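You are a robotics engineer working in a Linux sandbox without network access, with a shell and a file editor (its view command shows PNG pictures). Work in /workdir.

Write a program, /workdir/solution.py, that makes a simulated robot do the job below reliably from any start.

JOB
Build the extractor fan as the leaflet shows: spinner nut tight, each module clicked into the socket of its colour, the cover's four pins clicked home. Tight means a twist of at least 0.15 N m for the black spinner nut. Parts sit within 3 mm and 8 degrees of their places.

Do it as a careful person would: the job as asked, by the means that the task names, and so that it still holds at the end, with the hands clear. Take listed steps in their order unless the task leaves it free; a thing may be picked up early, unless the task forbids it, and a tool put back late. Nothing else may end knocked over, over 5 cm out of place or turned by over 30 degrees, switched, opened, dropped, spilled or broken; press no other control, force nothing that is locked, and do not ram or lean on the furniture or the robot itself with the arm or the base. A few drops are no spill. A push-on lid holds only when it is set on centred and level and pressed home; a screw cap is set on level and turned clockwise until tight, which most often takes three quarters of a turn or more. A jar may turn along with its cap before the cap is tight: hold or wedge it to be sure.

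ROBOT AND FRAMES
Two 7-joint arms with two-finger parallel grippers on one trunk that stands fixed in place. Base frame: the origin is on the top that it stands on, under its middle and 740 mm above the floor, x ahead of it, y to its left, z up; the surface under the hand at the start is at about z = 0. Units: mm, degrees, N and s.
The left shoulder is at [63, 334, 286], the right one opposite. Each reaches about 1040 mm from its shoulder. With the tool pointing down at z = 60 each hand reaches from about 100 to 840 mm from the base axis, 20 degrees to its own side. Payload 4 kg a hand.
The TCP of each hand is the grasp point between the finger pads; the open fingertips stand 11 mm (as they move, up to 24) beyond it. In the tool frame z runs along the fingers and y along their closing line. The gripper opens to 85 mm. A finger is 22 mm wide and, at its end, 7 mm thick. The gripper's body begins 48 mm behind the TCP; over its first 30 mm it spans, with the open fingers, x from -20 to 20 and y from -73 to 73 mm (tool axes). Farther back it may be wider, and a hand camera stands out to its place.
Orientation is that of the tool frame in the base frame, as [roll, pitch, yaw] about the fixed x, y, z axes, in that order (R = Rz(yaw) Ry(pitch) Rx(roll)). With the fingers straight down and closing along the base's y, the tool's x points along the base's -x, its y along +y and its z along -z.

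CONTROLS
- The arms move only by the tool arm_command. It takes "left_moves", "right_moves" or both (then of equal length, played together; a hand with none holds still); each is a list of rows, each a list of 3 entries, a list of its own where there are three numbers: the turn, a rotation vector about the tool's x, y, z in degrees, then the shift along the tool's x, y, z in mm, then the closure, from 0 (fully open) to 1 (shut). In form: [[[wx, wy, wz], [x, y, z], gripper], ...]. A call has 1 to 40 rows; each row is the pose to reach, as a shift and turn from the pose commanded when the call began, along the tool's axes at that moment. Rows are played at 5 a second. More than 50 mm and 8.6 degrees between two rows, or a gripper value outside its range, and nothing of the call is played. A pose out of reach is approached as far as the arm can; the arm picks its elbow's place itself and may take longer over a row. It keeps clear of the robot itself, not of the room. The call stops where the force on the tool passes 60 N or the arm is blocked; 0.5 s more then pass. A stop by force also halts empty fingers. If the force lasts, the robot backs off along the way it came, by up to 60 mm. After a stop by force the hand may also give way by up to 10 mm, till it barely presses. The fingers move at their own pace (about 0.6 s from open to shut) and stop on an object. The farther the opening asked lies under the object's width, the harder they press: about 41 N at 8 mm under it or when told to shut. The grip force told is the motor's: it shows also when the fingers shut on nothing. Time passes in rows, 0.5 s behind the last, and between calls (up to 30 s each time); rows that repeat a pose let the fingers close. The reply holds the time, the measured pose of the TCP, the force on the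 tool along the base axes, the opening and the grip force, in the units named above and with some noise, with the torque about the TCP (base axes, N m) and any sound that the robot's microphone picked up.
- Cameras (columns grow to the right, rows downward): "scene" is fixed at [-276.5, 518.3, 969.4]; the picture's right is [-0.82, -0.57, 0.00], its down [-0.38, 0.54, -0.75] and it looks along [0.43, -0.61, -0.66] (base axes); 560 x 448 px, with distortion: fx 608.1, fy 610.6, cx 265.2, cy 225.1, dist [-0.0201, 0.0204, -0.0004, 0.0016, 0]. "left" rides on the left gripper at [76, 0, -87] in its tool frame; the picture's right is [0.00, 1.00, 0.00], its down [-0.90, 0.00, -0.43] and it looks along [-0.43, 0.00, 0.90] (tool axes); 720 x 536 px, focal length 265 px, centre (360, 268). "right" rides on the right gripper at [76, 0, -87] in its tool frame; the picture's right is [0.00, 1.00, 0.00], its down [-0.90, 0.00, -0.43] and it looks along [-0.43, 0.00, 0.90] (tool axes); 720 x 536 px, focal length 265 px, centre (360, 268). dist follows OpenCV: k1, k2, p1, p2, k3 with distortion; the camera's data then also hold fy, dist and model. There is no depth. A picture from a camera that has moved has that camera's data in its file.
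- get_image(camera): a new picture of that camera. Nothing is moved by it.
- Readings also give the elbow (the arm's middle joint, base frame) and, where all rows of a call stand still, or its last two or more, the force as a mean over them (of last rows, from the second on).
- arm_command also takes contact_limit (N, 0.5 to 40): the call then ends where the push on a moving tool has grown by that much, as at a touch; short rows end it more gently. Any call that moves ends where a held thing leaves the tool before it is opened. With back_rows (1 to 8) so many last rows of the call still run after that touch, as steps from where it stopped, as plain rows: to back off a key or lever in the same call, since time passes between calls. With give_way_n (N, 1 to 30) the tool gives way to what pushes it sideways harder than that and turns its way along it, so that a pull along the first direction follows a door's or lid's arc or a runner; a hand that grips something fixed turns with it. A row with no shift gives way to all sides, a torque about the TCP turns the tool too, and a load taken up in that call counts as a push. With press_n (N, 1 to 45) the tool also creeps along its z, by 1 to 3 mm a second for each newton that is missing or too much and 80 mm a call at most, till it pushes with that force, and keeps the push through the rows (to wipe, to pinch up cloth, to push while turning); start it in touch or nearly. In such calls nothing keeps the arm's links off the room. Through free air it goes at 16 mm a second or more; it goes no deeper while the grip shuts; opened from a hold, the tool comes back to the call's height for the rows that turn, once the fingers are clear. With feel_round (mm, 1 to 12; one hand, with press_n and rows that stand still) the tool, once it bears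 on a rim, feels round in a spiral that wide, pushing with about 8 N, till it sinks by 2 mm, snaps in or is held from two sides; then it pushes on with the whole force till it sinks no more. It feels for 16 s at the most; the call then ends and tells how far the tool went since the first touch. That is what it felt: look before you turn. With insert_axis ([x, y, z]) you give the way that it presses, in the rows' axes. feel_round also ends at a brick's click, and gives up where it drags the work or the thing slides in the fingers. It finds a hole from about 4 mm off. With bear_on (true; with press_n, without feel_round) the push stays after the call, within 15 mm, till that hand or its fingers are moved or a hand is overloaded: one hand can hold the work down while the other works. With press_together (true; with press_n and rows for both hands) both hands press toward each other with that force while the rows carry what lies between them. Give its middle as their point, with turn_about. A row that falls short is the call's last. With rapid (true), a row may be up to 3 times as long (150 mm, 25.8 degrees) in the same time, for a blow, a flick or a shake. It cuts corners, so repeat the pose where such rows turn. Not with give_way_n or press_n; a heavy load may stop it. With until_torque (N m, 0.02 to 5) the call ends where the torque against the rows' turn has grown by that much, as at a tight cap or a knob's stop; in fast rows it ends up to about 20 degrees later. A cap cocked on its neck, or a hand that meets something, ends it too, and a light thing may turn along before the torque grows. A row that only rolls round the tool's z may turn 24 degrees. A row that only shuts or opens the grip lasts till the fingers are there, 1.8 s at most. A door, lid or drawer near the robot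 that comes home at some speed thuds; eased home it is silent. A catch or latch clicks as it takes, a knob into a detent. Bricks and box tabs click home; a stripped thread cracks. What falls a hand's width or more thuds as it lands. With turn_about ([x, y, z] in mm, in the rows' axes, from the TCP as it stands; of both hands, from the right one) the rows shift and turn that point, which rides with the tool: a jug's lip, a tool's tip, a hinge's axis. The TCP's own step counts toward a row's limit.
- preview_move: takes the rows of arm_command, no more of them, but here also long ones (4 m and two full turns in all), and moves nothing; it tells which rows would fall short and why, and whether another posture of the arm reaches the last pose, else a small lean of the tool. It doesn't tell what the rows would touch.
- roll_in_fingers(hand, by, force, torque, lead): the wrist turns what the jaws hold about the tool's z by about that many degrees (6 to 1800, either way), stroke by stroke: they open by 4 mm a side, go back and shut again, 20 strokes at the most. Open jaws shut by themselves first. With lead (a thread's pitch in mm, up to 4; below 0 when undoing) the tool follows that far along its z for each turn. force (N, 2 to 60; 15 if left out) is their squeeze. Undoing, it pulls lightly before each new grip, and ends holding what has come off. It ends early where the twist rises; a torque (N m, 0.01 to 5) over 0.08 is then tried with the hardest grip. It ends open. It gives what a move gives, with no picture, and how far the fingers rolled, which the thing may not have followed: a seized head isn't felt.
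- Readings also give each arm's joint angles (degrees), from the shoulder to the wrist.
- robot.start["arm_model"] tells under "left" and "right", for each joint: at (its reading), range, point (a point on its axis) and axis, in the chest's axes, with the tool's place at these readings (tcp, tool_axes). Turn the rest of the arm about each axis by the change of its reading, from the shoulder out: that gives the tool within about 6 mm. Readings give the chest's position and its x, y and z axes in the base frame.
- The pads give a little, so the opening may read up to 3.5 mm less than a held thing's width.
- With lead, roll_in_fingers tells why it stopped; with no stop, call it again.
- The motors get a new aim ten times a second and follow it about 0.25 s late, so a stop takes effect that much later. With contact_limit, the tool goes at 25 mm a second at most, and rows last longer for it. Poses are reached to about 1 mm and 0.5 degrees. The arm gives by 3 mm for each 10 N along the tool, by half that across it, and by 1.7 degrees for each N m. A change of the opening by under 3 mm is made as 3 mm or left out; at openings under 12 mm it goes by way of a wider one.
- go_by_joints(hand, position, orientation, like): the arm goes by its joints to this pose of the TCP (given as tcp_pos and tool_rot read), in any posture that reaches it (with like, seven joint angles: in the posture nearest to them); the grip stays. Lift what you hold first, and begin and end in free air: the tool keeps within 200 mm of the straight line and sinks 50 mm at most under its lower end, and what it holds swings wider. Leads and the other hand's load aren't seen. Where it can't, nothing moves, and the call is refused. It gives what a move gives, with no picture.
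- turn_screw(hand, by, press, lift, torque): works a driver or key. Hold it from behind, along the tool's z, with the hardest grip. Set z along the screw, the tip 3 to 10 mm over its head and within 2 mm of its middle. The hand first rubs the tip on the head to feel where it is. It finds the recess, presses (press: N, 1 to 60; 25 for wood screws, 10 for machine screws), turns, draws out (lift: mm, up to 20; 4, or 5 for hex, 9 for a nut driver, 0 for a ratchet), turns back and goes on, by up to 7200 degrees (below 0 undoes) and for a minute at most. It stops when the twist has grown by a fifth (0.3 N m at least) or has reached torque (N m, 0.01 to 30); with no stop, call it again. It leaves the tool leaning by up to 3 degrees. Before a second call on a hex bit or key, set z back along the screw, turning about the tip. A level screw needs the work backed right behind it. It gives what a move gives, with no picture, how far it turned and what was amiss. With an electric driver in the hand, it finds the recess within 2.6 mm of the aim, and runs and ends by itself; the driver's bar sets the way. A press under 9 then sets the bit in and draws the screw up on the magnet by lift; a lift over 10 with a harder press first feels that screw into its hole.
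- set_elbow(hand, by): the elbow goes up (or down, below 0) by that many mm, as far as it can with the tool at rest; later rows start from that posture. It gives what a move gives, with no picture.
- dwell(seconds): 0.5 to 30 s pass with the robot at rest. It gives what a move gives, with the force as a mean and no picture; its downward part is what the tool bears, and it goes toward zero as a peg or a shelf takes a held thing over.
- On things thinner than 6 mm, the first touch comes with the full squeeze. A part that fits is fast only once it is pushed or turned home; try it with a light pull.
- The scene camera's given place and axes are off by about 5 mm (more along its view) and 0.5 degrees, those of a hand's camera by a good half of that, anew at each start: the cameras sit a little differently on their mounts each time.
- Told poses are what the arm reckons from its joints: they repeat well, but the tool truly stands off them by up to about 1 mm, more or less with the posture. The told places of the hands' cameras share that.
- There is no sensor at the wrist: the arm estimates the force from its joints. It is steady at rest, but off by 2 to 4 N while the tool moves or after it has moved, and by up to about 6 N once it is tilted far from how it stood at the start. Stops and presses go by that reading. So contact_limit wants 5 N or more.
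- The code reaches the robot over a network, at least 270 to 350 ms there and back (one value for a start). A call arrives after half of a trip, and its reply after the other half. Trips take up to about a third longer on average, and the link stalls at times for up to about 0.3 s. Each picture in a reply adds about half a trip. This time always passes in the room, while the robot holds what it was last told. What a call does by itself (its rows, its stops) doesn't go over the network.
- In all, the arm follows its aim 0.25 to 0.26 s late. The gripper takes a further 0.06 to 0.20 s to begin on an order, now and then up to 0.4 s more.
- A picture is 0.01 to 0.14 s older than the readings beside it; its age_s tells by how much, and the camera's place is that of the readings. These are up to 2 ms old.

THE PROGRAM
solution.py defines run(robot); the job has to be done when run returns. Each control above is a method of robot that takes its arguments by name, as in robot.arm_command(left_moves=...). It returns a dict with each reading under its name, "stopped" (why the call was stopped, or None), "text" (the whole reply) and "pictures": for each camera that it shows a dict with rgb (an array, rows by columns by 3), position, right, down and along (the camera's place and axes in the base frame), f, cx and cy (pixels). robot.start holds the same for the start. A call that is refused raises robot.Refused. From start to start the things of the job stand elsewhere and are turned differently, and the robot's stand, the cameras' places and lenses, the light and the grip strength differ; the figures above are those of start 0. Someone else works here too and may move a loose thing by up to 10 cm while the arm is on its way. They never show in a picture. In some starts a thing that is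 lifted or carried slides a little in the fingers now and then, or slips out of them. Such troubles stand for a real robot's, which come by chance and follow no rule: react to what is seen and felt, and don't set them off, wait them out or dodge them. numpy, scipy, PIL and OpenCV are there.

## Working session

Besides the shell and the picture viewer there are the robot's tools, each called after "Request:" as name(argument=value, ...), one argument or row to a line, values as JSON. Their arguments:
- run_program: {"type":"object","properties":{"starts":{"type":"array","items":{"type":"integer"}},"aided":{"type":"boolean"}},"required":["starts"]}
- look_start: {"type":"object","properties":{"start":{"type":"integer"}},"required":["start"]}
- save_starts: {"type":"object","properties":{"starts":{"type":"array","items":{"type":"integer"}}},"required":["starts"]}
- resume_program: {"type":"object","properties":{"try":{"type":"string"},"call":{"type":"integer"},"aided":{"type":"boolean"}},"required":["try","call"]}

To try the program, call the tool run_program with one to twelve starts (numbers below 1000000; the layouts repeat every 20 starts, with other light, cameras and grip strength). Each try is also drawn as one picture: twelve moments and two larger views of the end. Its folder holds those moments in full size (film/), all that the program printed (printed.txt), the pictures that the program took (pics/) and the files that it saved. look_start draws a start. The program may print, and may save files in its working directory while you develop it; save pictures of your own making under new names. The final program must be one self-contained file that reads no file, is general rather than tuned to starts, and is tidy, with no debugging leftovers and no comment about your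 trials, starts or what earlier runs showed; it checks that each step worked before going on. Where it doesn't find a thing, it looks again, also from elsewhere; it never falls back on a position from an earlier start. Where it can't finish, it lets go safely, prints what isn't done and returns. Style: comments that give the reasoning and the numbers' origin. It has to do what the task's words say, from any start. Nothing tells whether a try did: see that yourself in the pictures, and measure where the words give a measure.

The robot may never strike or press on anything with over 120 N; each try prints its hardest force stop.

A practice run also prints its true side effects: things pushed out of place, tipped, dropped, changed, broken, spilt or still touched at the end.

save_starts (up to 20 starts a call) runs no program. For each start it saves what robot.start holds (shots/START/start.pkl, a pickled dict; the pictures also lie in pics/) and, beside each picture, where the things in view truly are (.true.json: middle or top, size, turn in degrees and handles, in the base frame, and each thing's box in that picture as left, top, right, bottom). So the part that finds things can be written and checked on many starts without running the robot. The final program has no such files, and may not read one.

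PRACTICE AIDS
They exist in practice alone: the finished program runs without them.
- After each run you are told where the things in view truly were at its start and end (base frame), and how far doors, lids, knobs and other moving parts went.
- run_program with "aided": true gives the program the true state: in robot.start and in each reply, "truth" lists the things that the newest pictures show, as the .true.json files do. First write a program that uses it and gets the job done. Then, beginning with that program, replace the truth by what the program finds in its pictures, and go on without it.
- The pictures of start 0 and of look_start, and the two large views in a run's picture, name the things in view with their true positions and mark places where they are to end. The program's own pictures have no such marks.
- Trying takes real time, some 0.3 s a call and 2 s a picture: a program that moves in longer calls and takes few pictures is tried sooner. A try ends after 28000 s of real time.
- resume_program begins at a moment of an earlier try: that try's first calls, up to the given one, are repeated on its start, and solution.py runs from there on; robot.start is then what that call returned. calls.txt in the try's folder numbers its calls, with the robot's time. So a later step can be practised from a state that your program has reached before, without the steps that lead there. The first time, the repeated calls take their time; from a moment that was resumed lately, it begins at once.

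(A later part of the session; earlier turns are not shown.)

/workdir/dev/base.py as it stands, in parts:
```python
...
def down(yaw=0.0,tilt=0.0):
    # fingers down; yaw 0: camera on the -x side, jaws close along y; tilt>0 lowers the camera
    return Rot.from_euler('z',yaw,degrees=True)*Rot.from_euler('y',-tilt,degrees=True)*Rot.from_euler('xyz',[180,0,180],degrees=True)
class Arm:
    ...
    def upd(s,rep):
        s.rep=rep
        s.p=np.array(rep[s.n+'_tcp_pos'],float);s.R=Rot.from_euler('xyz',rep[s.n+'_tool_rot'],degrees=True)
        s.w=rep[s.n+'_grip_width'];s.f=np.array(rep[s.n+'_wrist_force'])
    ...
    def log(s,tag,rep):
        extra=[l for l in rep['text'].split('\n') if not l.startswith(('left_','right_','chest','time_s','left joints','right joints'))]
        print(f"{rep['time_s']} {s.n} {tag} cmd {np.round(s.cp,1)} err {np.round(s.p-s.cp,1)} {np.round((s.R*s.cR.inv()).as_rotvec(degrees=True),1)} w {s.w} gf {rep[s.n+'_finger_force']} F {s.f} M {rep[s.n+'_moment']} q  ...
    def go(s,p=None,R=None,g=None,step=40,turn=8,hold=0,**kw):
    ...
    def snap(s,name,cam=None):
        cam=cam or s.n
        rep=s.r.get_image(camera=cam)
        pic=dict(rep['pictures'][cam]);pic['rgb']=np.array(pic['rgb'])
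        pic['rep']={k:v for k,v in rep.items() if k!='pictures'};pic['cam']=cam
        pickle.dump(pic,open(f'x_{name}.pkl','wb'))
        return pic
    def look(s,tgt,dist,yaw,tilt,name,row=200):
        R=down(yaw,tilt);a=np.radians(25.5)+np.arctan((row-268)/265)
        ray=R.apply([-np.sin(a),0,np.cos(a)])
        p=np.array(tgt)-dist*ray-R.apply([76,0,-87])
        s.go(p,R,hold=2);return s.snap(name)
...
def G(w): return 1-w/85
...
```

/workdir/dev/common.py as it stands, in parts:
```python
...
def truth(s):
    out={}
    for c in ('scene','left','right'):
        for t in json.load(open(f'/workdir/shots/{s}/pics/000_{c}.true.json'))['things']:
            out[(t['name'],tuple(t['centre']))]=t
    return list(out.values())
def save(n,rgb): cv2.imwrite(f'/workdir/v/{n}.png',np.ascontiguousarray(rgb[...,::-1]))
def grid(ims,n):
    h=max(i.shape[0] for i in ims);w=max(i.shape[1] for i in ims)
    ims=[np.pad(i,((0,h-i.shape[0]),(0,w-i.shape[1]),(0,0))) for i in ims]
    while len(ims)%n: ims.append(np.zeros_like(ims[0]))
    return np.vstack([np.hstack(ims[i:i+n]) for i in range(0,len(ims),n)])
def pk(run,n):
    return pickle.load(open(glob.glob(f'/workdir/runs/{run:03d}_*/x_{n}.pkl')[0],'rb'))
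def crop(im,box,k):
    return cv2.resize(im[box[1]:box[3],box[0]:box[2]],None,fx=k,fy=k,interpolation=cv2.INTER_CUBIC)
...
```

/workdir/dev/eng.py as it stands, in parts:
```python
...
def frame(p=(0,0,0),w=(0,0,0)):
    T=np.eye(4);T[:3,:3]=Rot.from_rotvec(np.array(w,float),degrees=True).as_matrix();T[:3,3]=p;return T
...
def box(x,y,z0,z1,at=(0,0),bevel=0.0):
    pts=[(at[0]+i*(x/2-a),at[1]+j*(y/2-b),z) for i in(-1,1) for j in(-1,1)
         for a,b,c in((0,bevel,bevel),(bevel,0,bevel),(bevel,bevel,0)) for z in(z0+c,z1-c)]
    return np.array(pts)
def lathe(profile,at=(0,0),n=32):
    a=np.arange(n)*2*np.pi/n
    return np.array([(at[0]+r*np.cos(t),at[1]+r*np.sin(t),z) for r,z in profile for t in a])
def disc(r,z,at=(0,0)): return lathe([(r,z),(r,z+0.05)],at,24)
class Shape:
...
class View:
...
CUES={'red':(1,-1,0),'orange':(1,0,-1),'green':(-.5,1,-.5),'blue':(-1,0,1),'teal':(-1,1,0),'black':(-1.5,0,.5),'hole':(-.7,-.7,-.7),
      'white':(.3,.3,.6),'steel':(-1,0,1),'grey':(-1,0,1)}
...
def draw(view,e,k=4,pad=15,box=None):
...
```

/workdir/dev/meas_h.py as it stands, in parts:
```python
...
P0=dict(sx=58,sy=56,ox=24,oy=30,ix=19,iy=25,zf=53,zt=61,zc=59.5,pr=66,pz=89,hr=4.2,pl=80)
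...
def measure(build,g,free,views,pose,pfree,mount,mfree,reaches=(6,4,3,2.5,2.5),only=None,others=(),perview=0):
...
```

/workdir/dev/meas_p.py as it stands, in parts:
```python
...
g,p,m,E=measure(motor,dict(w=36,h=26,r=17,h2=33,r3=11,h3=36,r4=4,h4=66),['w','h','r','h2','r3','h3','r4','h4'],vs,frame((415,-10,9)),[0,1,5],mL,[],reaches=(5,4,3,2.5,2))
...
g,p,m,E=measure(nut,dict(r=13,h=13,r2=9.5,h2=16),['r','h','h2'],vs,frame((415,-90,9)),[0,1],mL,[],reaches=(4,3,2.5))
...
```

```bash
cd /workdir; cut -c1-260 runs/010_start0/printed.txt | head -70
```

```text
380.0 left go cmd [ 265.7 -211.    96. ] err [-1.  -0.6  0.6] [-0.2 -0.2 -0.7] w 40.5 gf 0.0 F [-2.5 -1.5  1.2] M [0.33, -0.23, -0.13] q [ 79  48  19  74 -16  60 172] 
381.6 left go cmd [ 265.7 -211.    96. ] err [-0.6 -0.5  1.2] [-0.2  0.  -0.7] w 40.5 gf 0.0 F [-0.5 -0.8 -0.1] M [-0.03, 0.15, -0.04] q [ 87  51  36  75 -31  64 133] 
393.7 left roll_in_fingers{'hand': 'left', 'by': 60, 'force': 15, 'torque': 0.5, 'lead': 1.25} cmd [ 265.7 -211.    96. ] err [-1.   0.3  0.5] [ -0.1   0.  -14.4] w 38.7 gf 0.1 F [-0.2 -2.6 -0.2] M [0.32, 0.09, -0.07] q [ 85  50  30  75 -26  62 143] the twist 
      now [ 264.7 -210.7   96.5] yaw 165.6
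    [('fan motor', [267.0, -211.0, 46.0], -93.0, 0), ('black spinner nut', [267.0, -211.0, 77.0], -111.0, 0)]
402.0 left roll_in_fingers{'hand': 'left', 'by': 60, 'force': 15, 'torque': 1.0, 'lead': 1.25} cmd [ 264.7 -210.7   96.5] err [2.  1.9 0.4] [  0.    0.  -59.7] w 38.5 gf 0.0 F [ 0.6 -1.3  0.5] M [-0.11, 0.18, 0.01] q [ 59  49 -19  74  16  60 174]  fingers roll
      now [ 266.7 -208.8   96.9] yaw 105.9
    [('fan motor', [267.0, -212.0, 46.0], -97.0, 0), ('black spinner nut', [267.0, -212.0, 77.0], -116.0, 0)]
403.9 left go cmd [ 266.7 -208.8  160. ] err [-0.5 -0.4  0.9] [-0.1 -0.  -0. ] w 38.5 gf 0.1 F [-1.1 -1.1  1.1] M [0.07, -0.04, 0.02] q [ 55  46 -28  69  21  69 171] 
405.8 left go cmd [ 266.2 -209.2  160.9] err [-0.1  0.5 -0.5] [0.1 0.1 0.1] w 38.5 gf 0.1 F [-1.7 -2.   1. ] M [0.19, -0.13, -0.15] q [ 79  44  20  70 -15  68 121] 
407.6 right go cmd [ 261.3 -285.4   86.3] err [ 0.8  0.6 -0.2] [-0.  -0.1  0. ] w 35.2 gf 0.1 F [ 3.4  1.7 -0.3] M [-0.3, 0.38, 0.31] q [-23  32  19 145 -56  48   3] 
408.8 right go cmd [ 260.8 -321.7  133.4] err [ 0.6  0.4 -0.1] [-0.1 -0.2 -0.1] w 35.2 gf 0.1 F [ 0.7  0.8 -1.7] M [-0.14, 0.25, 0.1] q [-24  24  24 139 -41  59  -8] 
411.7 right go cmd [ 350. -480.  250.] err [ 0.1  0.9 -0.6] [-0.  -0.1 -0.1] w 85.1 gf 0.1 F [ 0.  -0.4 -0.4] M [0.09, 0.06, 0.03] q [ -3   6  27 112  -3  62 -59] 
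413.7 left go cmd [246. -85. 130.] err [-0.2  0.6  0.3] [-0.1  0.1 -0.3] w 42.5 gf 0.1 F [-0.5 -2.1 -0.2] M [0.09, 0.0, -0.06] q [ 79  32  19 101 -13  50 127] 
416.0 left go cmd [246. -85.  46.] err [ 0.5  0.4 -0.2] [ 0.1  0.1 -0.3] w 42.5 gf 0.0 F [ 0.1 -1.3  1.9] M [0.03, 0.1, -0.09] q [ 76  40  16 104 -17  38 130] 
418.1 left go cmd [246. -85.  46.] err [ 0.5  0.3 -0.2] [ 0.1  0.1 -0.3] w 0.0 gf 30.9 F [ 0.1 -1.2  1.7] M [0.03, 0.12, -0.09] q [ 76  40  16 104 -17  38 130] 
419.8 left go cmd [246.5 -84.7 140. ] err [ 0.8  0.3 -0.1] [ 0.1  0.1 -0.2] w 0.0 gf 31.4 F [-1.2 -1.6 -0.4] M [0.1, -0.11, -0.07] q [ 79  31  20 100 -13  52 126] 
421.8 left go cmd [ 204.3 -262.7  140. ] err [-1.3  0.4 -0.4] [ 0.1 -0.1 -0.3] w 0.0 gf 30.7 F [-2.5 -0.9  1.9] M [-0.05, -0.19, 0.0] q [ 85  49  18  63 -14  70 118] 
423.9 left go cmd [ 204.3 -262.7  108. ] err [-1.5  0.5 -0.2] [-0.   0.  -0.3] w 0.0 gf 30.7 F [-1.5 -2.1  1.9] M [0.31, -0.09, -0.03] q [ 84  51  17  65 -14  66 118] 
427.8 left go{'contact_limit': 7} cmd [ 204.3 -262.7   84. ] err [-0.9  0.   0.7] [-0.1  0.  -0.3] w 0.0 gf 31.3 F [-0.1 -2.5  5.2] M [0.09, 0.18, -0.08] q [ 84  53  16  67 -15  63 118] 
    [('red fuse module', [310.0, -88.0, 22.0], -91.0, 0)]
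430.8 left press 10 cmd [ 204.3 -262.7   84. ] err [-0.8 -0.1  0.7] [-0.1  0.1 -0.3] w 0.0 gf 31.1 F [-0.8 -0.1 10.1] M [0.14, 0.21, -0.08] q [ 84  53  16  66 -15  63 118] 
433.1 left press 15 cmd [ 203.5 -262.8   84.7] err [ 0.   0.  -0.1] [-0.2  0.1 -0.3] w 0.0 gf 30.3 F [-0.3  0.2 14. ] M [0.17, 0.24, -0.1] q [ 84  53  16  67 -15  62 118] 
435.5 left press 20 cmd [ 203.5 -262.8   84.6] err [ 0.1 -0.2 -0.1] [-0.3  0.2 -0.3] w 0.0 gf 30.4 F [-0.7  2.5 20. ] M [0.23, 0.32, -0.08] q [ 84  53  16  67 -15  62 118] 
437.9 left press 25 cmd [ 203.6 -263.    84.5] err [ 0.  -0.3  0. ] [-0.3  0.3 -0.3] w 0.0 gf 30.4 F [-1.   4.5 24.7] M [0.26, 0.36, -0.11] q [ 84  53  16  67 -14  62 118] 
440.3 left press 30 cmd [ 203.6 -263.3   84.5] err [ 0.  -0.8 -0.2] [-0.5  0.4 -0.4] w 0.0 gf 31.2 F [-2.1  6.1 30.2] M [0.31, 0.44, -0.11] q [ 83  53  16  66 -15  62 118] 
    [('red fuse module', [310.0, -88.0, 22.0], -91.0, 0), ('fan housing', [266.0, -212.0, 51.0], -94.0, 1)]
443.7 left go cmd [ 203.6 -264.1   84.3] err [-0.8  0.6  0.5] [-0.2  0.7 -0.4] w 42.0 gf 0.0 F [ 0.9 -1.4  1.2] M [0.09, 0.33, 0.11] q [ 83  53  15  66 -14  63 118] 
445.2 left go cmd [ 202.8 -263.5  140. ] err [ -0.3   1.4 -17.4] [ 0.   0.3 -0.4] w 42.0 gf 0.1 F [ 0.1 -1.6  0.1] M [0.14, 0.03, -0.03] q [ 83  50  15  64 -13  67 117] 
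447.7 left go cmd [196. -29. 130.] err [-1.1  0.3  0. ] [-0.2  0.  -0.1] w 42.0 gf 0.1 F [ 0.3 -3.3 -0.8] M [0.4, -0.06, 0.06] q [ 82  24  17 114 -10  43 121] 
449.9 left go cmd [196. -29.  46.] err [-0.6  0.1 -0.2] [-0.1 -0.3 -0. ] w 42.0 gf 0.0 F [-1.  -1.7  1. ] M [0.08, -0.23, 0.14] q [ 79  34  13 119 -15  28 126] 
452.0 left go cmd [196. -29.  46.] err [-0.7  0.2 -0.4] [-0.1 -0.3 -0. ] w 24.0 gf 41.0 F [-0.8 -1.5  1.1] M [0.06, -0.21, 0.14] q [ 79  34  13 119 -16  28 126] 
453.6 left go cmd [195.3 -28.8 140. ] err [-1.1 -0.3  0. ] [-0.1 -0.3 -0. ] w 24.0 gf 41.0 F [-0.5 -2.2  1.2] M [0.2, 0.06, -0.12] q [ 83  23  18 113 -10  45 121] 
455.6 left go cmd [ 329.7 -161.3  140. ] err [0.7 1.  0. ] [-0.  -0.5  0.4] w 24.0 gf 40.9 F [-2.2 -1.9  1.2] M [0.08, -0.18, -0.1] q [ 70  42  17  77 -13  62 133] 
457.6 left go cmd [ 329.7 -161.3  108. ] err [0.8 0.9 0.5] [-0.  -0.5  0.4] w 24.0 gf 41.1 F [-0.8 -2.5  2.4] M [0.26, 0.09, 0.09] q [ 70  45  16  79 -13  58 133] 
460.8 left go{'contact_limit': 7} cmd [ 329.7 -161.3   84. ] err [ 0.7  0.8 12.9] [-0.  -0.4  0.3] w 24.0 gf 41.4 F [-2.1 -3.2  3.1] M [0.34, -0.23, 0.05] q [ 70  46  16  79 -13  57 133] stopped in row 9 (left hand): the force on the tool changed by as much as
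    [('blue timer module', [331.0, -161.0, 74.0], -95.0, 0)]
463.7 left press 10 cmd [ 330.4 -160.5   96.9] err [ 0.3 -0.8  0.1] [-0.2 -0.1 -0. ] w 24.0 gf 40.7 F [-3.3  0.3  9.9] M [0.11, -0.11, 0.0] q [ 70  46  15  79 -13  56 133] 
466.2 left press 15 cmd [ 330.7 -161.3   97. ] err [ 0.1 -0.1 -0.1] [-0.2 -0.1 -0. ] w 24.0 gf 40.4 F [-3.8  1.3 15.6] M [0.29, -0.11, -0.02] q [ 70  46  15  80 -13  56 133] 
468.6 left press 20 cmd [ 330.8 -161.4   96.9] err [ 0.2 -0.2  0. ] [-0.3 -0.1 -0. ] w 24.0 gf 41.1 F [-4.5  3.  20.7] M [0.27, -0.03, 0.02] q [ 70  46  15  80 -13  56 133] 
471.0 left press 25 cmd [ 331.  -161.6   96.9] err [ 0.3 -0.5 -0.2] [-0.3  0.  -0.1] w 24.0 gf 39.9 F [-5.2  3.8 24.5] M [0.3, -0.03, 0.08] q [ 69  46  15  79 -13  56 133] 
473.4 left press 30 cmd [ 331.3 -162.1   96.7] err [ 0.3 -0.3 -0.1] [-0.4  0.1 -0.2] w 24.0 gf 40.5 F [-6.3  4.3 30.8] M [0.4, 0.09, 0.09] q [ 69  46  15  79 -13  56 133] 
    [('blue timer module', [332.0, -163.0, 73.0], -95.0, 0), ('fan housing', [267.0, -211.0, 49.0], -95.0, 0)]
476.4 left go cmd [ 331.6 -162.4   96.6] err [-0.2  0.1  0.1] [-0.5  0.1 -0.2] w 41.6 gf 0.0 F [-0.8  0.2  1.3] M [-0.24, -0.15, 0.07] q [ 69  46  14  79 -12  56 133] 
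477.8 left go cmd [ 331.4 -162.3  140. ] err [ -0.6   2.4 -17.8] [ 0.   0.1 -0.2] w 41.6 gf 0.1 F [-0.1 -2.9  0.4] M [0.23, 0.06, 0.12] q [ 69  44  15  78 -11  60 132] 
480.1 left go cmd [196. -85. 130.] err [-0.7 -0.6  0.6] [-0.  -0.1 -0.2] w 41.6 gf 0.2 F [ 0.3 -1.6 -0.5] M [0.19, 0.02, -0.04] q [ 83  30  16 104 -10  48 118] 
482.3 left go cmd [196. -85.  46.] err [-0.8  0.1 -0.2] [ 0.2 -0.  -0.2] w 41.6 gf 0.1 F [-0.3 -2.1  1.6] M [0.14, -0.06, 0.14] q [ 81  39  13 108 -14  35 121] 
484.5 left go cmd [196. -85.  46.] err [-0.8 -0.1  0.2] [ 0.1 -0.  -0.2] w 24.0 gf 40.6 F [ 0.1 -0.7  0. ] M [-0.02, 0.01, -0.03] q [ 81  38  13 108 -14  35 121] 
486.1 left go cmd [195.2 -85.1 140. ] err [ 0.  -0.8  0.3] [ 0.1 -0.  -0.1] w 24.0 gf 41.1 F [-0.6 -0.6  0.2] M [-0.18, -0.09, -0.11] q [ 84  29  17 103 -11  50 118] 
488.2 left go cmd [ 319.9 -272.8  140. ] err [ 0.   0.4 -0.5] [ 0.1 -0.   0.2] w 24.0 gf 41.2 F [-0.3  0.3 -0.3] M [-0.18, 0.13, -0.01] q [ 72  56  15  47 -12  78 124] 
490.3 left go cmd [ 319.9 -272.8  108. ] err [ 0.2  0.  -0.1] [ 0.1 -0.   0.2] w 24.0 gf 40.5 F [-1.6 -3.3  1.9] M [0.2, -0.22, 0.03] q [ 72  58  14  50 -12  74 124] 
493.7 left go{'contact_limit': 7} cmd [ 319.9 -272.8   84. ] err [-0.2  0.8 12.7] [ 0.1 -0.1  0.1] w 24.0 gf 40.8 F [-1.8 -1.2  1.4] M [0.04, -0.21, 0.06] q [ 72  59  15  51 -14  72 125] stopped in row 10 (left hand): the force on the tool changed by as much a
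    [('green humidity module', [320.0, -273.0, 72.0], -95.0, 0)]
496.5 left press 10 cmd [ 319.7 -272.    96.7] err [-0.1 -0.3 -0.9] [0. 0. 0.] w 24.0 gf 40.5 F [-3.4  2.6  9.2] M [0.07, -0.19, 0.05] q [ 72  59  15  51 -13  72 125] 
499.0 left press 15 cmd [ 319.6 -272.3   95.8] err [ 0.2  0.  -1.6] [0. 0. 0.] w 24.0 gf 40.7 F [-4.8  4.  14.3] M [0.43, -0.22, 0.08] q [ 72  59  15  51 -13  72 125] 
501.4 left press 20 cmd [ 319.8 -272.3   94.2] err [-0.1 -0.1 -0.9] [0. 0. 0.] w 24.0 gf 40.6 F [-5.9  6.2 19.5] M [0.52, -0.21, 0.09] q [ 72  59  15  51 -13  72 125] 
503.9 left press 25 cmd [ 319.7 -272.4   93.3] err [-0.1  0.  -3. ] [0. 0. 0.] w 24.0 gf 40.9 F [-5.8  8.4 25.4] M [0.29, 0.1, 0.08] q [ 72  59  15  51 -13  71 125]  heard: snap
506.3 left press 30 cmd [ 319.6 -272.4   90.3] err [-0.1 -0.2  0. ] [0. 0. 0.] w 24.0 gf 40.9 F [-6.8 10.3 29.5] M [0.35, 0.12, 0.06] q [ 72  59  15  51 -13  71 125] 
    [('green humidity module', [320.0, -273.0, 66.0], -95.0, 0), ('fan housing', [267.0, -212.0, 49.0], -95.0, 0)]
509.6 left go cmd [ 319.5 -272.6   90.3] err [0.  0.2 0.1] [0.1 0.1 0. ] w 41.6 gf 0.0 F [-1.1 -1.5  2.2] M [-0.01, -0.22, -0.01] q [ 72  59  14  51 -13  72 125] 
511.1 left go cmd [ 319.5 -272.4  140. ] err [  0.9   0.6 -19.7] [0.  0.1 0.1] w 41.6 gf 0.1 F [-0.6 -4.3  2.1] M [0.51, -0.13, 0.0] q [ 72  57  14  49 -12  75 124] 
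513.9 left go cmd [246. -29. 130.] err [ 0.   0.1 -0.3] [-0.2  0.2  0. ] w 41.6 gf 0.0 F [ 0.3 -3.   1.1] M [0.19, 0.15, -0.04] q [ 73  26  15 110 -10  45 127] 
516.1 left go cmd [246. -29.  46.] err [ 0.1 -0.5 -0.4] [ 0.   0.3 -0. ] w 41.6 gf 0.0 F [-1.4 -2.2  3. ] M [0.16, -0.16, 0.01] q [ 71  36  12 114 -14  31 131] 
518.4 left go cmd [246. -29.  46.] err [ 0.2 -0.7 -0.1] [-0.1  0.2  0. ] w 24.0 gf 40.6 F [-1.5 -2.5  3.1] M [0.19, -0.17, 0.02] q [ 71  36  12 114 -14  31 131] 
520.0 left go cmd [246.2 -29.7 140. ] err [ 0.7 -0.3  0.4] [-0.1  0.2  0. ] w 24.0 gf 41.2 F [ 1.4 -2.5  0.4] M [0.13, 0.2, -0.12] q [ 74  25  16 109 -10  47 127] 
521.8 left go cmd [ 214.1 -151.2  140. ] err [-1.4 -0.  -0.3] [-0.1 -0.1 -0.2] w 24.0 gf 40.5 F [-0.9 -1.9  0.3] M [0.2, -0.04, -0.01] q [ 81  36  14  89 -10  56 121] 
523.8 left go cmd [ 214.1 -151.2  108. ] err [-1.1 -0.  -0.8] [-0.1 -0.1 -0.2] w 24.0 gf 41.1 F [ 0.  -1.9  2.4] M [0.13, 0.17, 0.1] q [ 81  39  14  91 -11  51 122] 
527.1 left go{'contact_limit': 7} cmd [ 214.1 -151.2   84. ] err [-1.  -0.2 11.8] [-0.1 -0.1 -0.2] w 24.0 gf 40.6 F [ 0.6 -0.8  2. ] M [-0.05, 0.25, -0.01] q [ 81  40  14  92 -11  50 122] stopped in row 10 (left hand): the force on the tool changed by as much 
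    [('orange terminal module', [213.0, -152.0, 72.0], -95.0, 0)]
529.9 left press 10 cmd [ 213.1 -151.4   95.8] err [ 0.   0.  -0.2] [-0.1  0.  -0. ] w 24.0 gf 40.3 F [-0.4  1.9  9.2] M [0.01, 0.27, -0.01] q [ 80  40  13  92 -11  50 122] 
```

```bash
cd /workdir/dev; cat meas_p.py; python -c "
from common import *
save('a',grid([pk(3,f'c{i}')['rgb'] for i in range(5)],2))
for i in range(5): p=pk(3,f'c{i}');print(p['position'],p['along'])
for t in truth(0): print(t)
"
```

```text
from meas_h import *
mL=pickle.load(open('mountL0.pkl','rb'))
V=lambda *ns:[View(pk(*n),mL) for n in ns]
ims=[]
def motor(g): return Shape([('black',box(g['w'],g['w'],0,g['h'],bevel=0.7)),('orange',lathe([(g['r'],g['h']),(g['r'],g['h2'])])),('steel',lathe([(g['r3'],g['h2']),(g['r3'],g['h3'])])),('steel',lathe([(g['r4'],g['h3']),(g['r4'],g['h4']-1),(g['r4']-1,g['h4'])],n=16))])
vs=V((3,'m0'),(3,'m1'),(3,'m2'),(2,'part0'))
g,p,m,E=measure(motor,dict(w=36,h=26,r=17,h2=33,r3=11,h3=36,r4=4,h4=66),['w','h','r','h2','r3','h3','r4','h4'],vs,frame((415,-10,9)),[0,1,5],mL,[],reaches=(5,4,3,2.5,2))
ims+=[draw(v,e,5) for v,e in zip(vs,E)]
def nut(g): return Shape([('black',lathe([(g['r'],0),(g['r'],g['h']),(g['r2'],g['h2'])]))])
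vs=V((3,'m0'),(3,'m1'),(3,'n0'),(2,'part0'))
g,p,m,E=measure(nut,dict(r=13,h=13,r2=9.5,h2=16),['r','h','h2'],vs,frame((415,-90,9)),[0,1],mL,[],reaches=(4,3,2.5))
ims+=[draw(v,e,5) for v,e in zip(vs,E)]
save('a',grid(ims,4));ims=[]
for c,xy in dict(red=(245,-84),orange=(245,-28),green=(195,-84),blue=(195,-28)).items():
    vs=V((3,'d0'),(2,'part3'))
    g,p,m,E=measure(lambda g:Shape([(c,box(g['x'],g['y'],0,g['h'],bevel=.6))]),dict(x=18,y=24,h=26),['y','h'],vs,frame((*xy,9)),[0,1,5],mL,[],reaches=(4,2.5))
    ims+=[draw(v,e,5) for v,e in zip(vs,E)]
save('b',grid(ims,4))
[ 289.6 -419.3  265.6] [ 4.311e-01 -4.000e-04 -9.023e-01]
[ 332.  -461.5  265.4] [-8.000e-04  4.291e-01 -9.033e-01]
[ 374.3 -419.3  265.6] [-0.4291  0.0018 -0.9032]
[ 445.  -418.7  237.8] [-0.7099  0.0008 -0.7043]
[ 332.  -563.9  215.4] [ 0.0027  0.8239 -0.5668]
{'name': 'fan motor', 'centre': [415.0, -10.0, 42.0], 'size': [36.0, 36.0, 66.0], 'yaw': -90.0, 'tilt': 0, 'foot_top_z': [9.0, 75.0], 'box': [628, 202, 687, 226]}
{'name': 'fan impeller', 'centre': [227.0, 60.0, 21.0], 'size': [87.0, 82.0, 23.0], 'yaw': -90.0, 'tilt': 0, 'foot_top_z': [9.0, 32.0]}
{'name': 'louvred fan cover', 'centre': [331.0, -420.0, 38.0], 'size': [167.0, 167.0, 57.0], 'yaw': -90.0, 'tilt': 0, 'foot_top_z': [9.0, 66.0], 'box': [358, 94, 484, 218]}
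{'name': 'black spinner nut', 'centre': [415.0, -90.0, 17.0], 'size': [26.0, 26.0, 16.0], 'yaw': -90.0, 'tilt': 0, 'foot_top_z': [9.0, 25.0], 'box': [589, 205, 610, 221]}
{'name': 'blue timer module', 'centre': [195.0, -28.0, 22.0], 'size': [24.0, 18.0, 26.0], 'yaw': -90.0, 'tilt': 0, 'foot_top_z': [9.0, 35.0], 'box': [692, 40, 720, 62]}
{'name': 'green humidity module', 'centre': [195.0, -84.0, 22.0], 'size': [24.0, 18.0, 26.0], 'yaw': -90.0, 'tilt': 0, 'foot_top_z': [9.0, 35.0], 'box': [654, 39, 695, 62]}
{'name': 'orange terminal module', 'centre': [245.0, -28.0, 22.0], 'size': [24.0, 18.0, 26.0], 'yaw': -90.0, 'tilt': 0, 'foot_top_z': [9.0, 35.0], 'box': [674, 86, 717, 104]}
{'name': 'red fuse module', 'centre': [245.0, -84.0, 22.0], 'size': [24.0, 18.0, 26.0], 'yaw': -90.0, 'tilt': 0, 'foot_top_z': [9.0, 35.0], 'box': [639, 86, 675, 103]}
{'name': 'grey push pin', 'centre': [201.0, -355.0, 25.0], 'size': [18.0, 18.0, 28.0], 'yaw': -90.0, 'tilt': 0, 'foot_top_z': [11.0, 39.0], 'box': [463, 44, 480, 63]}
{'name': 'grey push pin', 'centre': [201.0, -400.0, 25.0], 'size': [18.0, 18.0, 28.0], 'yaw': -90.0, 'tilt': 0, 'foot_top_z': [11.0, 39.0], 'box': [429, 44, 445, 63]}
{'name': 'grey push pin', 'centre': [201.0, -445.0, 25.0], 'size': [18.0, 18.0, 28.0], 'yaw': -90.0, 'tilt': 0, 'foot_top_z': [11.0, 39.0], 'box': [395, 44, 410, 63]}
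{'name': 'grey push pin', 'centre': [201.0, -490.0, 25.0], 'size': [18.0, 18.0, 28.0], 'yaw': -90.0, 'tilt': 0, 'foot_top_z': [11.0, 39.0], 'box': [361, 44, 375, 63]}
{'name': 'extractor fan leaflet', 'centre': [579.0, -182.0, 133.0], 'size': [420.0, 193.0, 265.0], 'yaw': -92.0, 'tilt': 0, 'foot_top_z': [0.0, 265.0], 'box': [408, 244, 720, 443]}
{'name': 'yellow t-shirt', 'centre': [445.0, -669.0, 39.0], 'corners': [[545.0, -698.0, 10.0], [509.0, -568.0, 11.0], [360.0, -631.0, 14.0], [377.0, -778.0, 8.0]], 'top_z': 131.0, 'own_corners': [[440.0, -750.0, 6.0], [422.0, -674.0, 5.0], [543.0, -653.0, 5.0], [372.0, -730.0, 7.0]], 'lies_open': 0.17, 'neck': [498.0, -577.0, 6.0], 'box': [194, 173, 319, 285]}
{'name': 'shallow washing basket', 'centre': [455.0, -678.0, 43.0], 'size': [230.0, 292.0, 85.0], 'yaw': -90.0, 'tilt': 0, 'foot_top_z': [0.0, 85.0], 'box': [142, 144, 329, 325]}
{'name': 'fan housing', 'centre': [265.0, -210.0, 49.0], 'size': [160.0, 160.0, 80.0], 'yaw': -90.0, 'tilt': 0, 'foot_top_z': [10.0, 89.0], 'box': [502, 29, 665, 172]}
```

View /workdir/v/a.png

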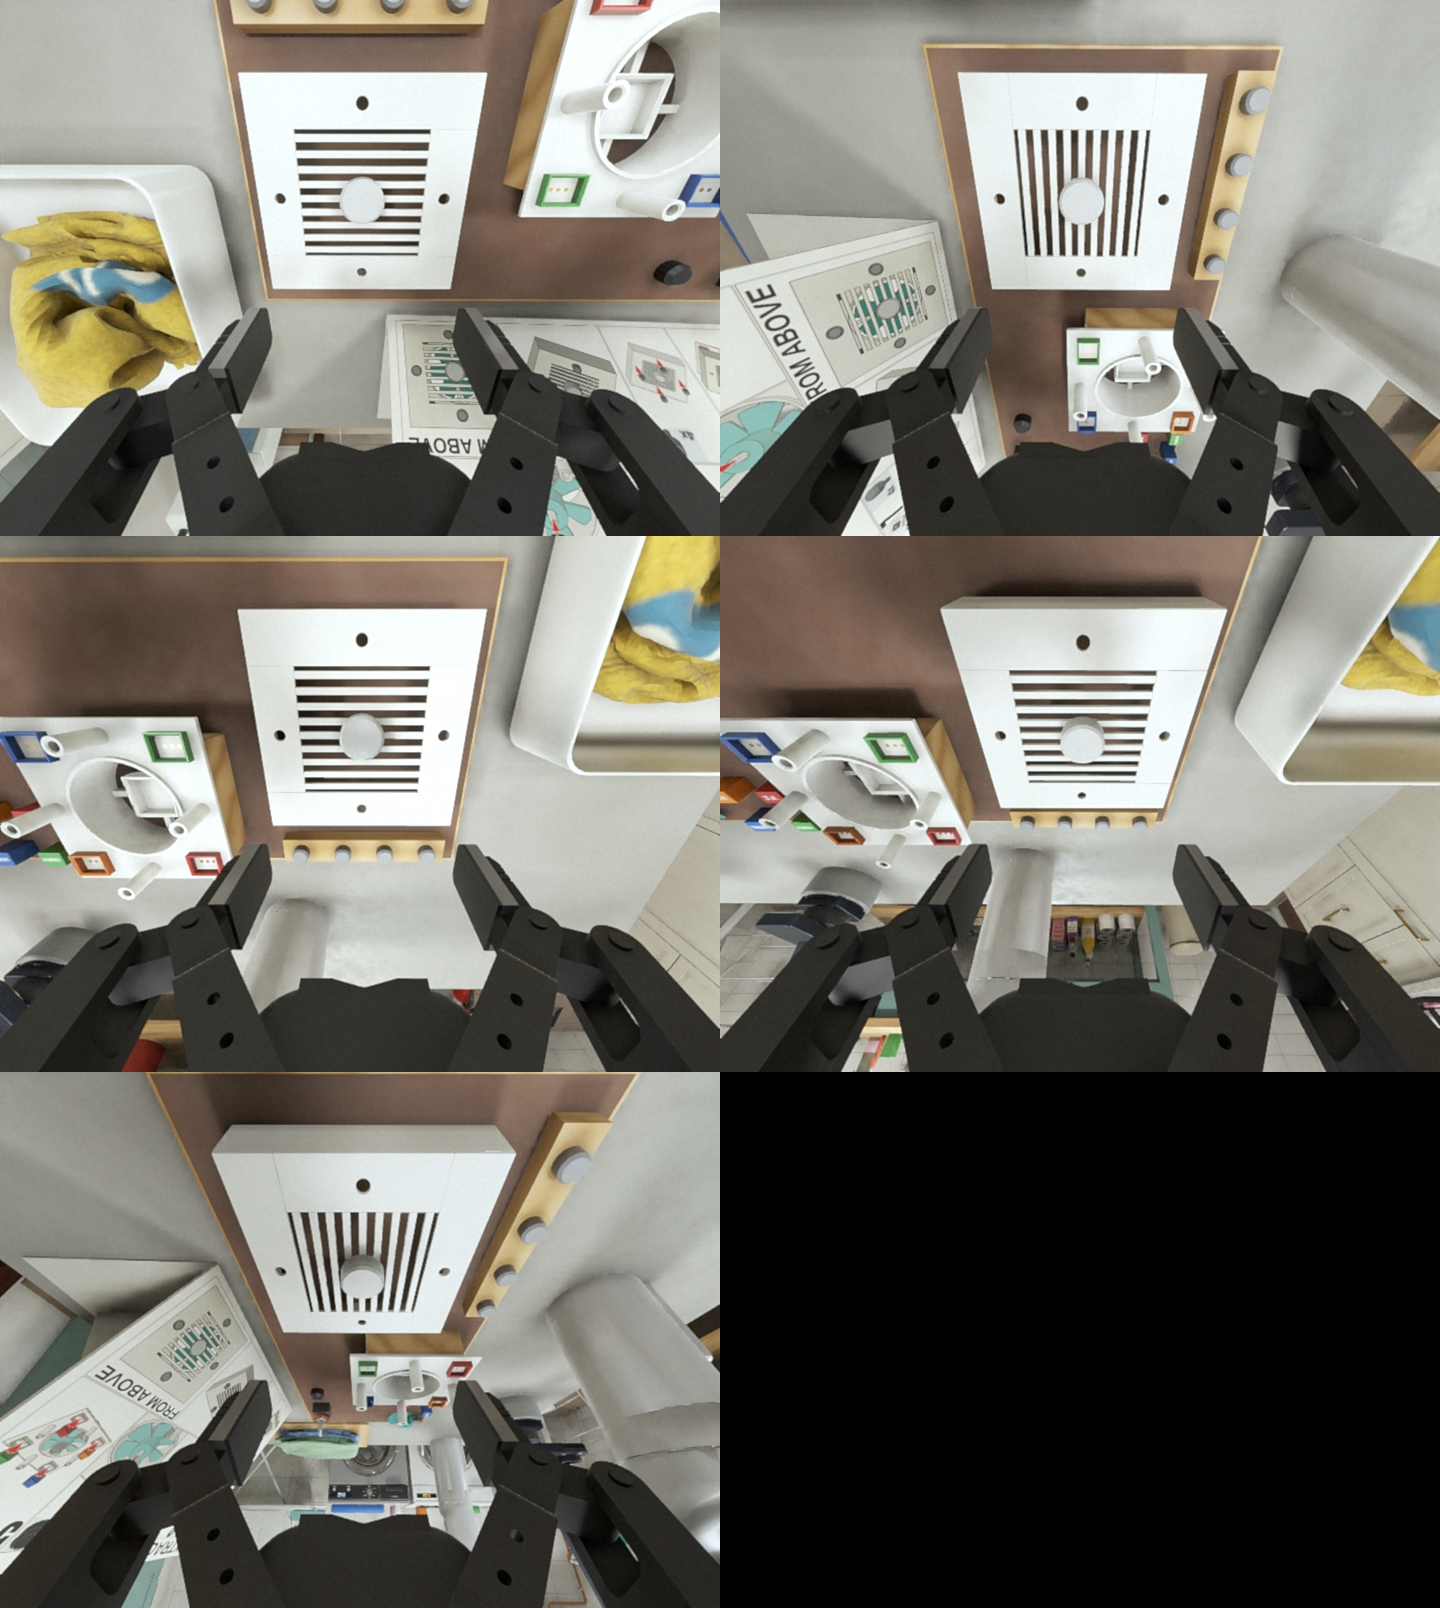

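View /workdir/start0/pics/000_scene.png

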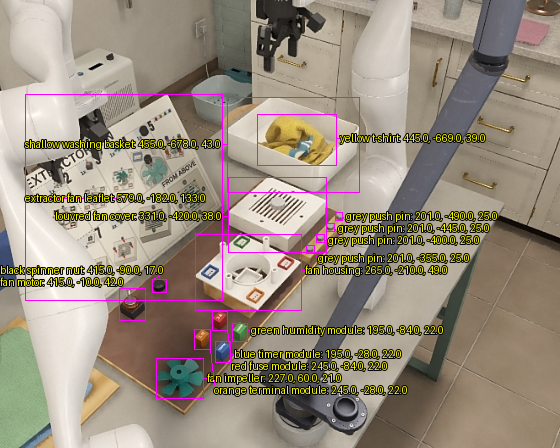

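```bash
cd /workdir/dev; cat > meas_c.py <<'E'
from meas_h import *
import eng
eng.CUES['white']=(.4,.4,.5)
G0=dict(P0,ox=23.7,oy=29.6,zt=60.4,zc=59.6,hr=3.7,pz=88)
views=[View(pk(3,f'c{i}')) for i in range(5)]
g,pose,mount,E=measure(housing,G0,[],views,frame((265,-210,0)),[],np.eye(4),range(6),only=['red','green','blue','orange','hole'],reaches=(8,5,3))
pickle.dump(mount,open('mountR0.pkl','wb'))
def cover(g):
    p=[('white',box(g['w'],g['w'],0,g['h']))]
    for a in((1,0),(0,1),(-1,0),(0,-1)): p.append(('hole',disc(g['hr'],g['h'],np.array(a)*g['pr'])))
    p.append(('knob',lathe([(15,g['h']),(15,57)])))
    return Shape(p)
g,pose,mount,E=measure(cover,dict(w=167,h=41,hr=4,pr=66),['w','h','hr','pr'],views,frame((331,-420,9)),[0,1,5],mount,range(6),only=['white','hole'],reaches=(8,5,3,2.5,2))
save('a',grid([draw(v,e,2) for v,e in zip(views,E)],3))
save('b',grid([crop(pk(3,'c4')['rgb'],(440,30,640,260),4),crop(pk(3,'c1')['rgb'],(440,50,600,290),4),crop(pk(3,'c4')['rgb'],(300,150,430,250),6),crop(pk(3,'c3')['rgb'],(280,160,480,310),4)],2))
E
python meas_c.py
```

```text
8 med 0.519 1109 {}
5 med 0.456 1118 {}
3 med 0.448 1115 {}
pose [ 265. -210.    0.] [0. 0. 0.] mount [-0.85 -0.11 -0.57] [-0.24  0.05 -0.46]
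8 med 0.09 1960 {'w': 165.34, 'h': 41.37, 'hr': 3.88, 'pr': 65.15}
5 med 0.095 1957 {'w': 165.15, 'h': 41.37, 'hr': 4.01, 'pr': 65.1}
3 med 0.096 1967 {'w': 165.1, 'h': 41.38, 'hr': 4.01, 'pr': 65.09}
2.5 med 0.096 1967 {'w': 165.26, 'h': 41.36, 'hr': 4.03, 'pr': 65.15}
2 med 0.096 1969 {'w': 165.18, 'h': 41.36, 'hr': 4.02, 'pr': 65.11}
pose [ 332.06 -419.12    9.  ] [ 0.   0.  -0.2] mount [-0.77  0.58  2.14] [ 0.07 -0.16 -0.02]
```

View /workdir/v/b.png

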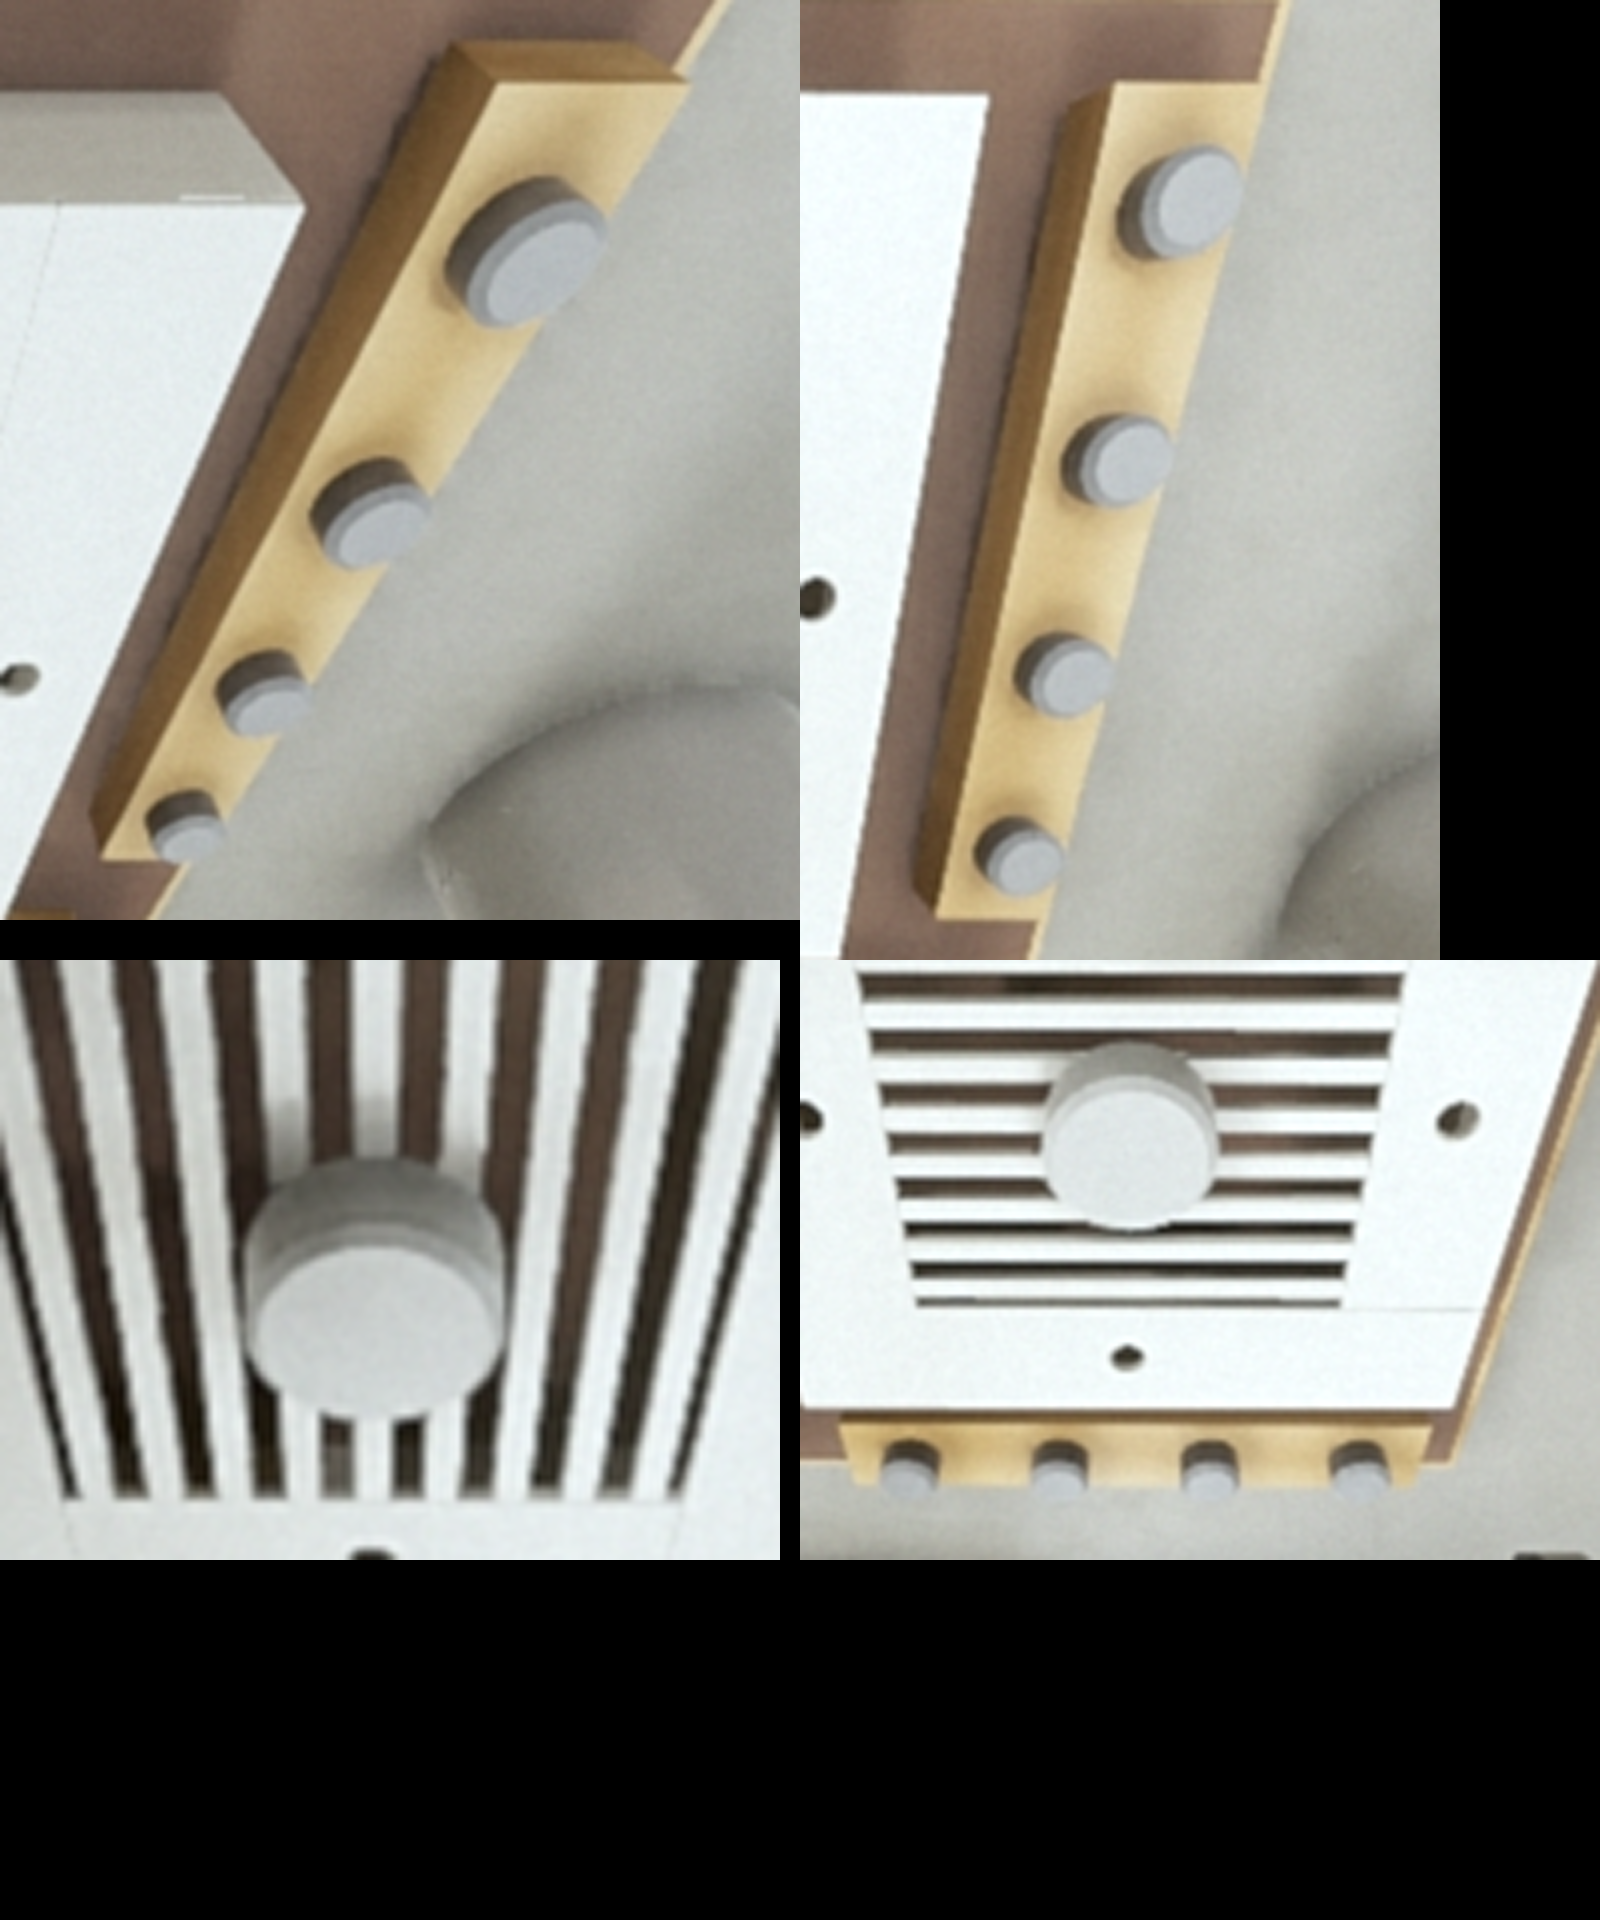

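```bash
cd /workdir; cat dev/base.py > solution.py; cat >> solution.py <<'E'
def show(robot,*names):
    print('   ',[(x['name'][-8:],x['centre'],x['yaw'],x['tilt'],x['foot_top_z']) for x in robot.get_image(camera='scene')['truth'] if any(n in x['name'] for n in names)])
def press(A,n,rows=6,**kw):
    rep=A.r.arm_command(**{A.n+'_moves':[[[0,0,0],[0,0,0],A.g]]*rows},press_n=n,**kw);A.upd(rep);A.log(f'press {n}',rep);A.cp=A.p.copy()
    if 'snap' in rep['text']: print({k:v for k,v in rep.items() if not k.startswith(('left','right','chest','truth','text'))})
def up(A,z,g=None):
    A.go([A.p[0],A.p[1],z],g=g,hold=1);A.cp=A.p.copy()
def run(robot):
    L=Arm(robot,'left');R=Arm(robot,'right')
    L.go([330,60,200],down(-60,30))
    R.go([331,-420,150],down(0),g=G(55),hold=1);R.snap('c_pre')
    R.go([331,-420,76],step=15,hold=1);R.go(g=1,hold=4);R.snap('c_grip')
    up(R,190);R.snap('c_up');show(robot,'cover')
    R.go([265,-210,190],step=20,hold=1);R.snap('c_over')
    L.look([265,-210,80],260,-90,40,'c_overL')
    R.go([265,-210,128],step=10,hold=2);R.snap('c_near');L.snap('c_nearL');show(robot,'cover')
    R.go([265,-210,108],step=2,contact_limit=7);show(robot,'cover','housing');L.snap('c_inL')
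    R.go(g=G(55),hold=3);up(R,200);R.snap('c_done');show(robot,'cover','housing')
    R.go([380,-480,250],down(0),g=0)
    # first pin: left hand, upright
    L.go([265,-144,220],down(90),g=G(36));L.go([201,-355,180]);L.go([201,-355,120],hold=1);L.snap('p_pre')
    L.go([201,-355,54.5],step=10,hold=1);L.snap('p_open');L.go(g=1,hold=4);L.snap('p_grip')
    L.go([201,-355,85],step=6,hold=1);up(L,170);L.snap('p_up');show(robot,'pin')
    L.go([265,-276,170]);L.go([265,-276,143],step=10,hold=2);L.snap('p_over');
    R.look([265,-276,100],180,90,50,'p_overR')
    L.go([265,-276,112],step=2,contact_limit=7);show(robot,'pin','cover');L.snap('p_in');R.snap('p_inR')
    for n in (10,15,20,25,30): press(L,n)
    show(robot,'pin','cover');R.snap('p_doneR')
    L.go(g=G(36),hold=3);up(L,190);L.snap('p_done')
E
echo ok
```

```text
ok
```

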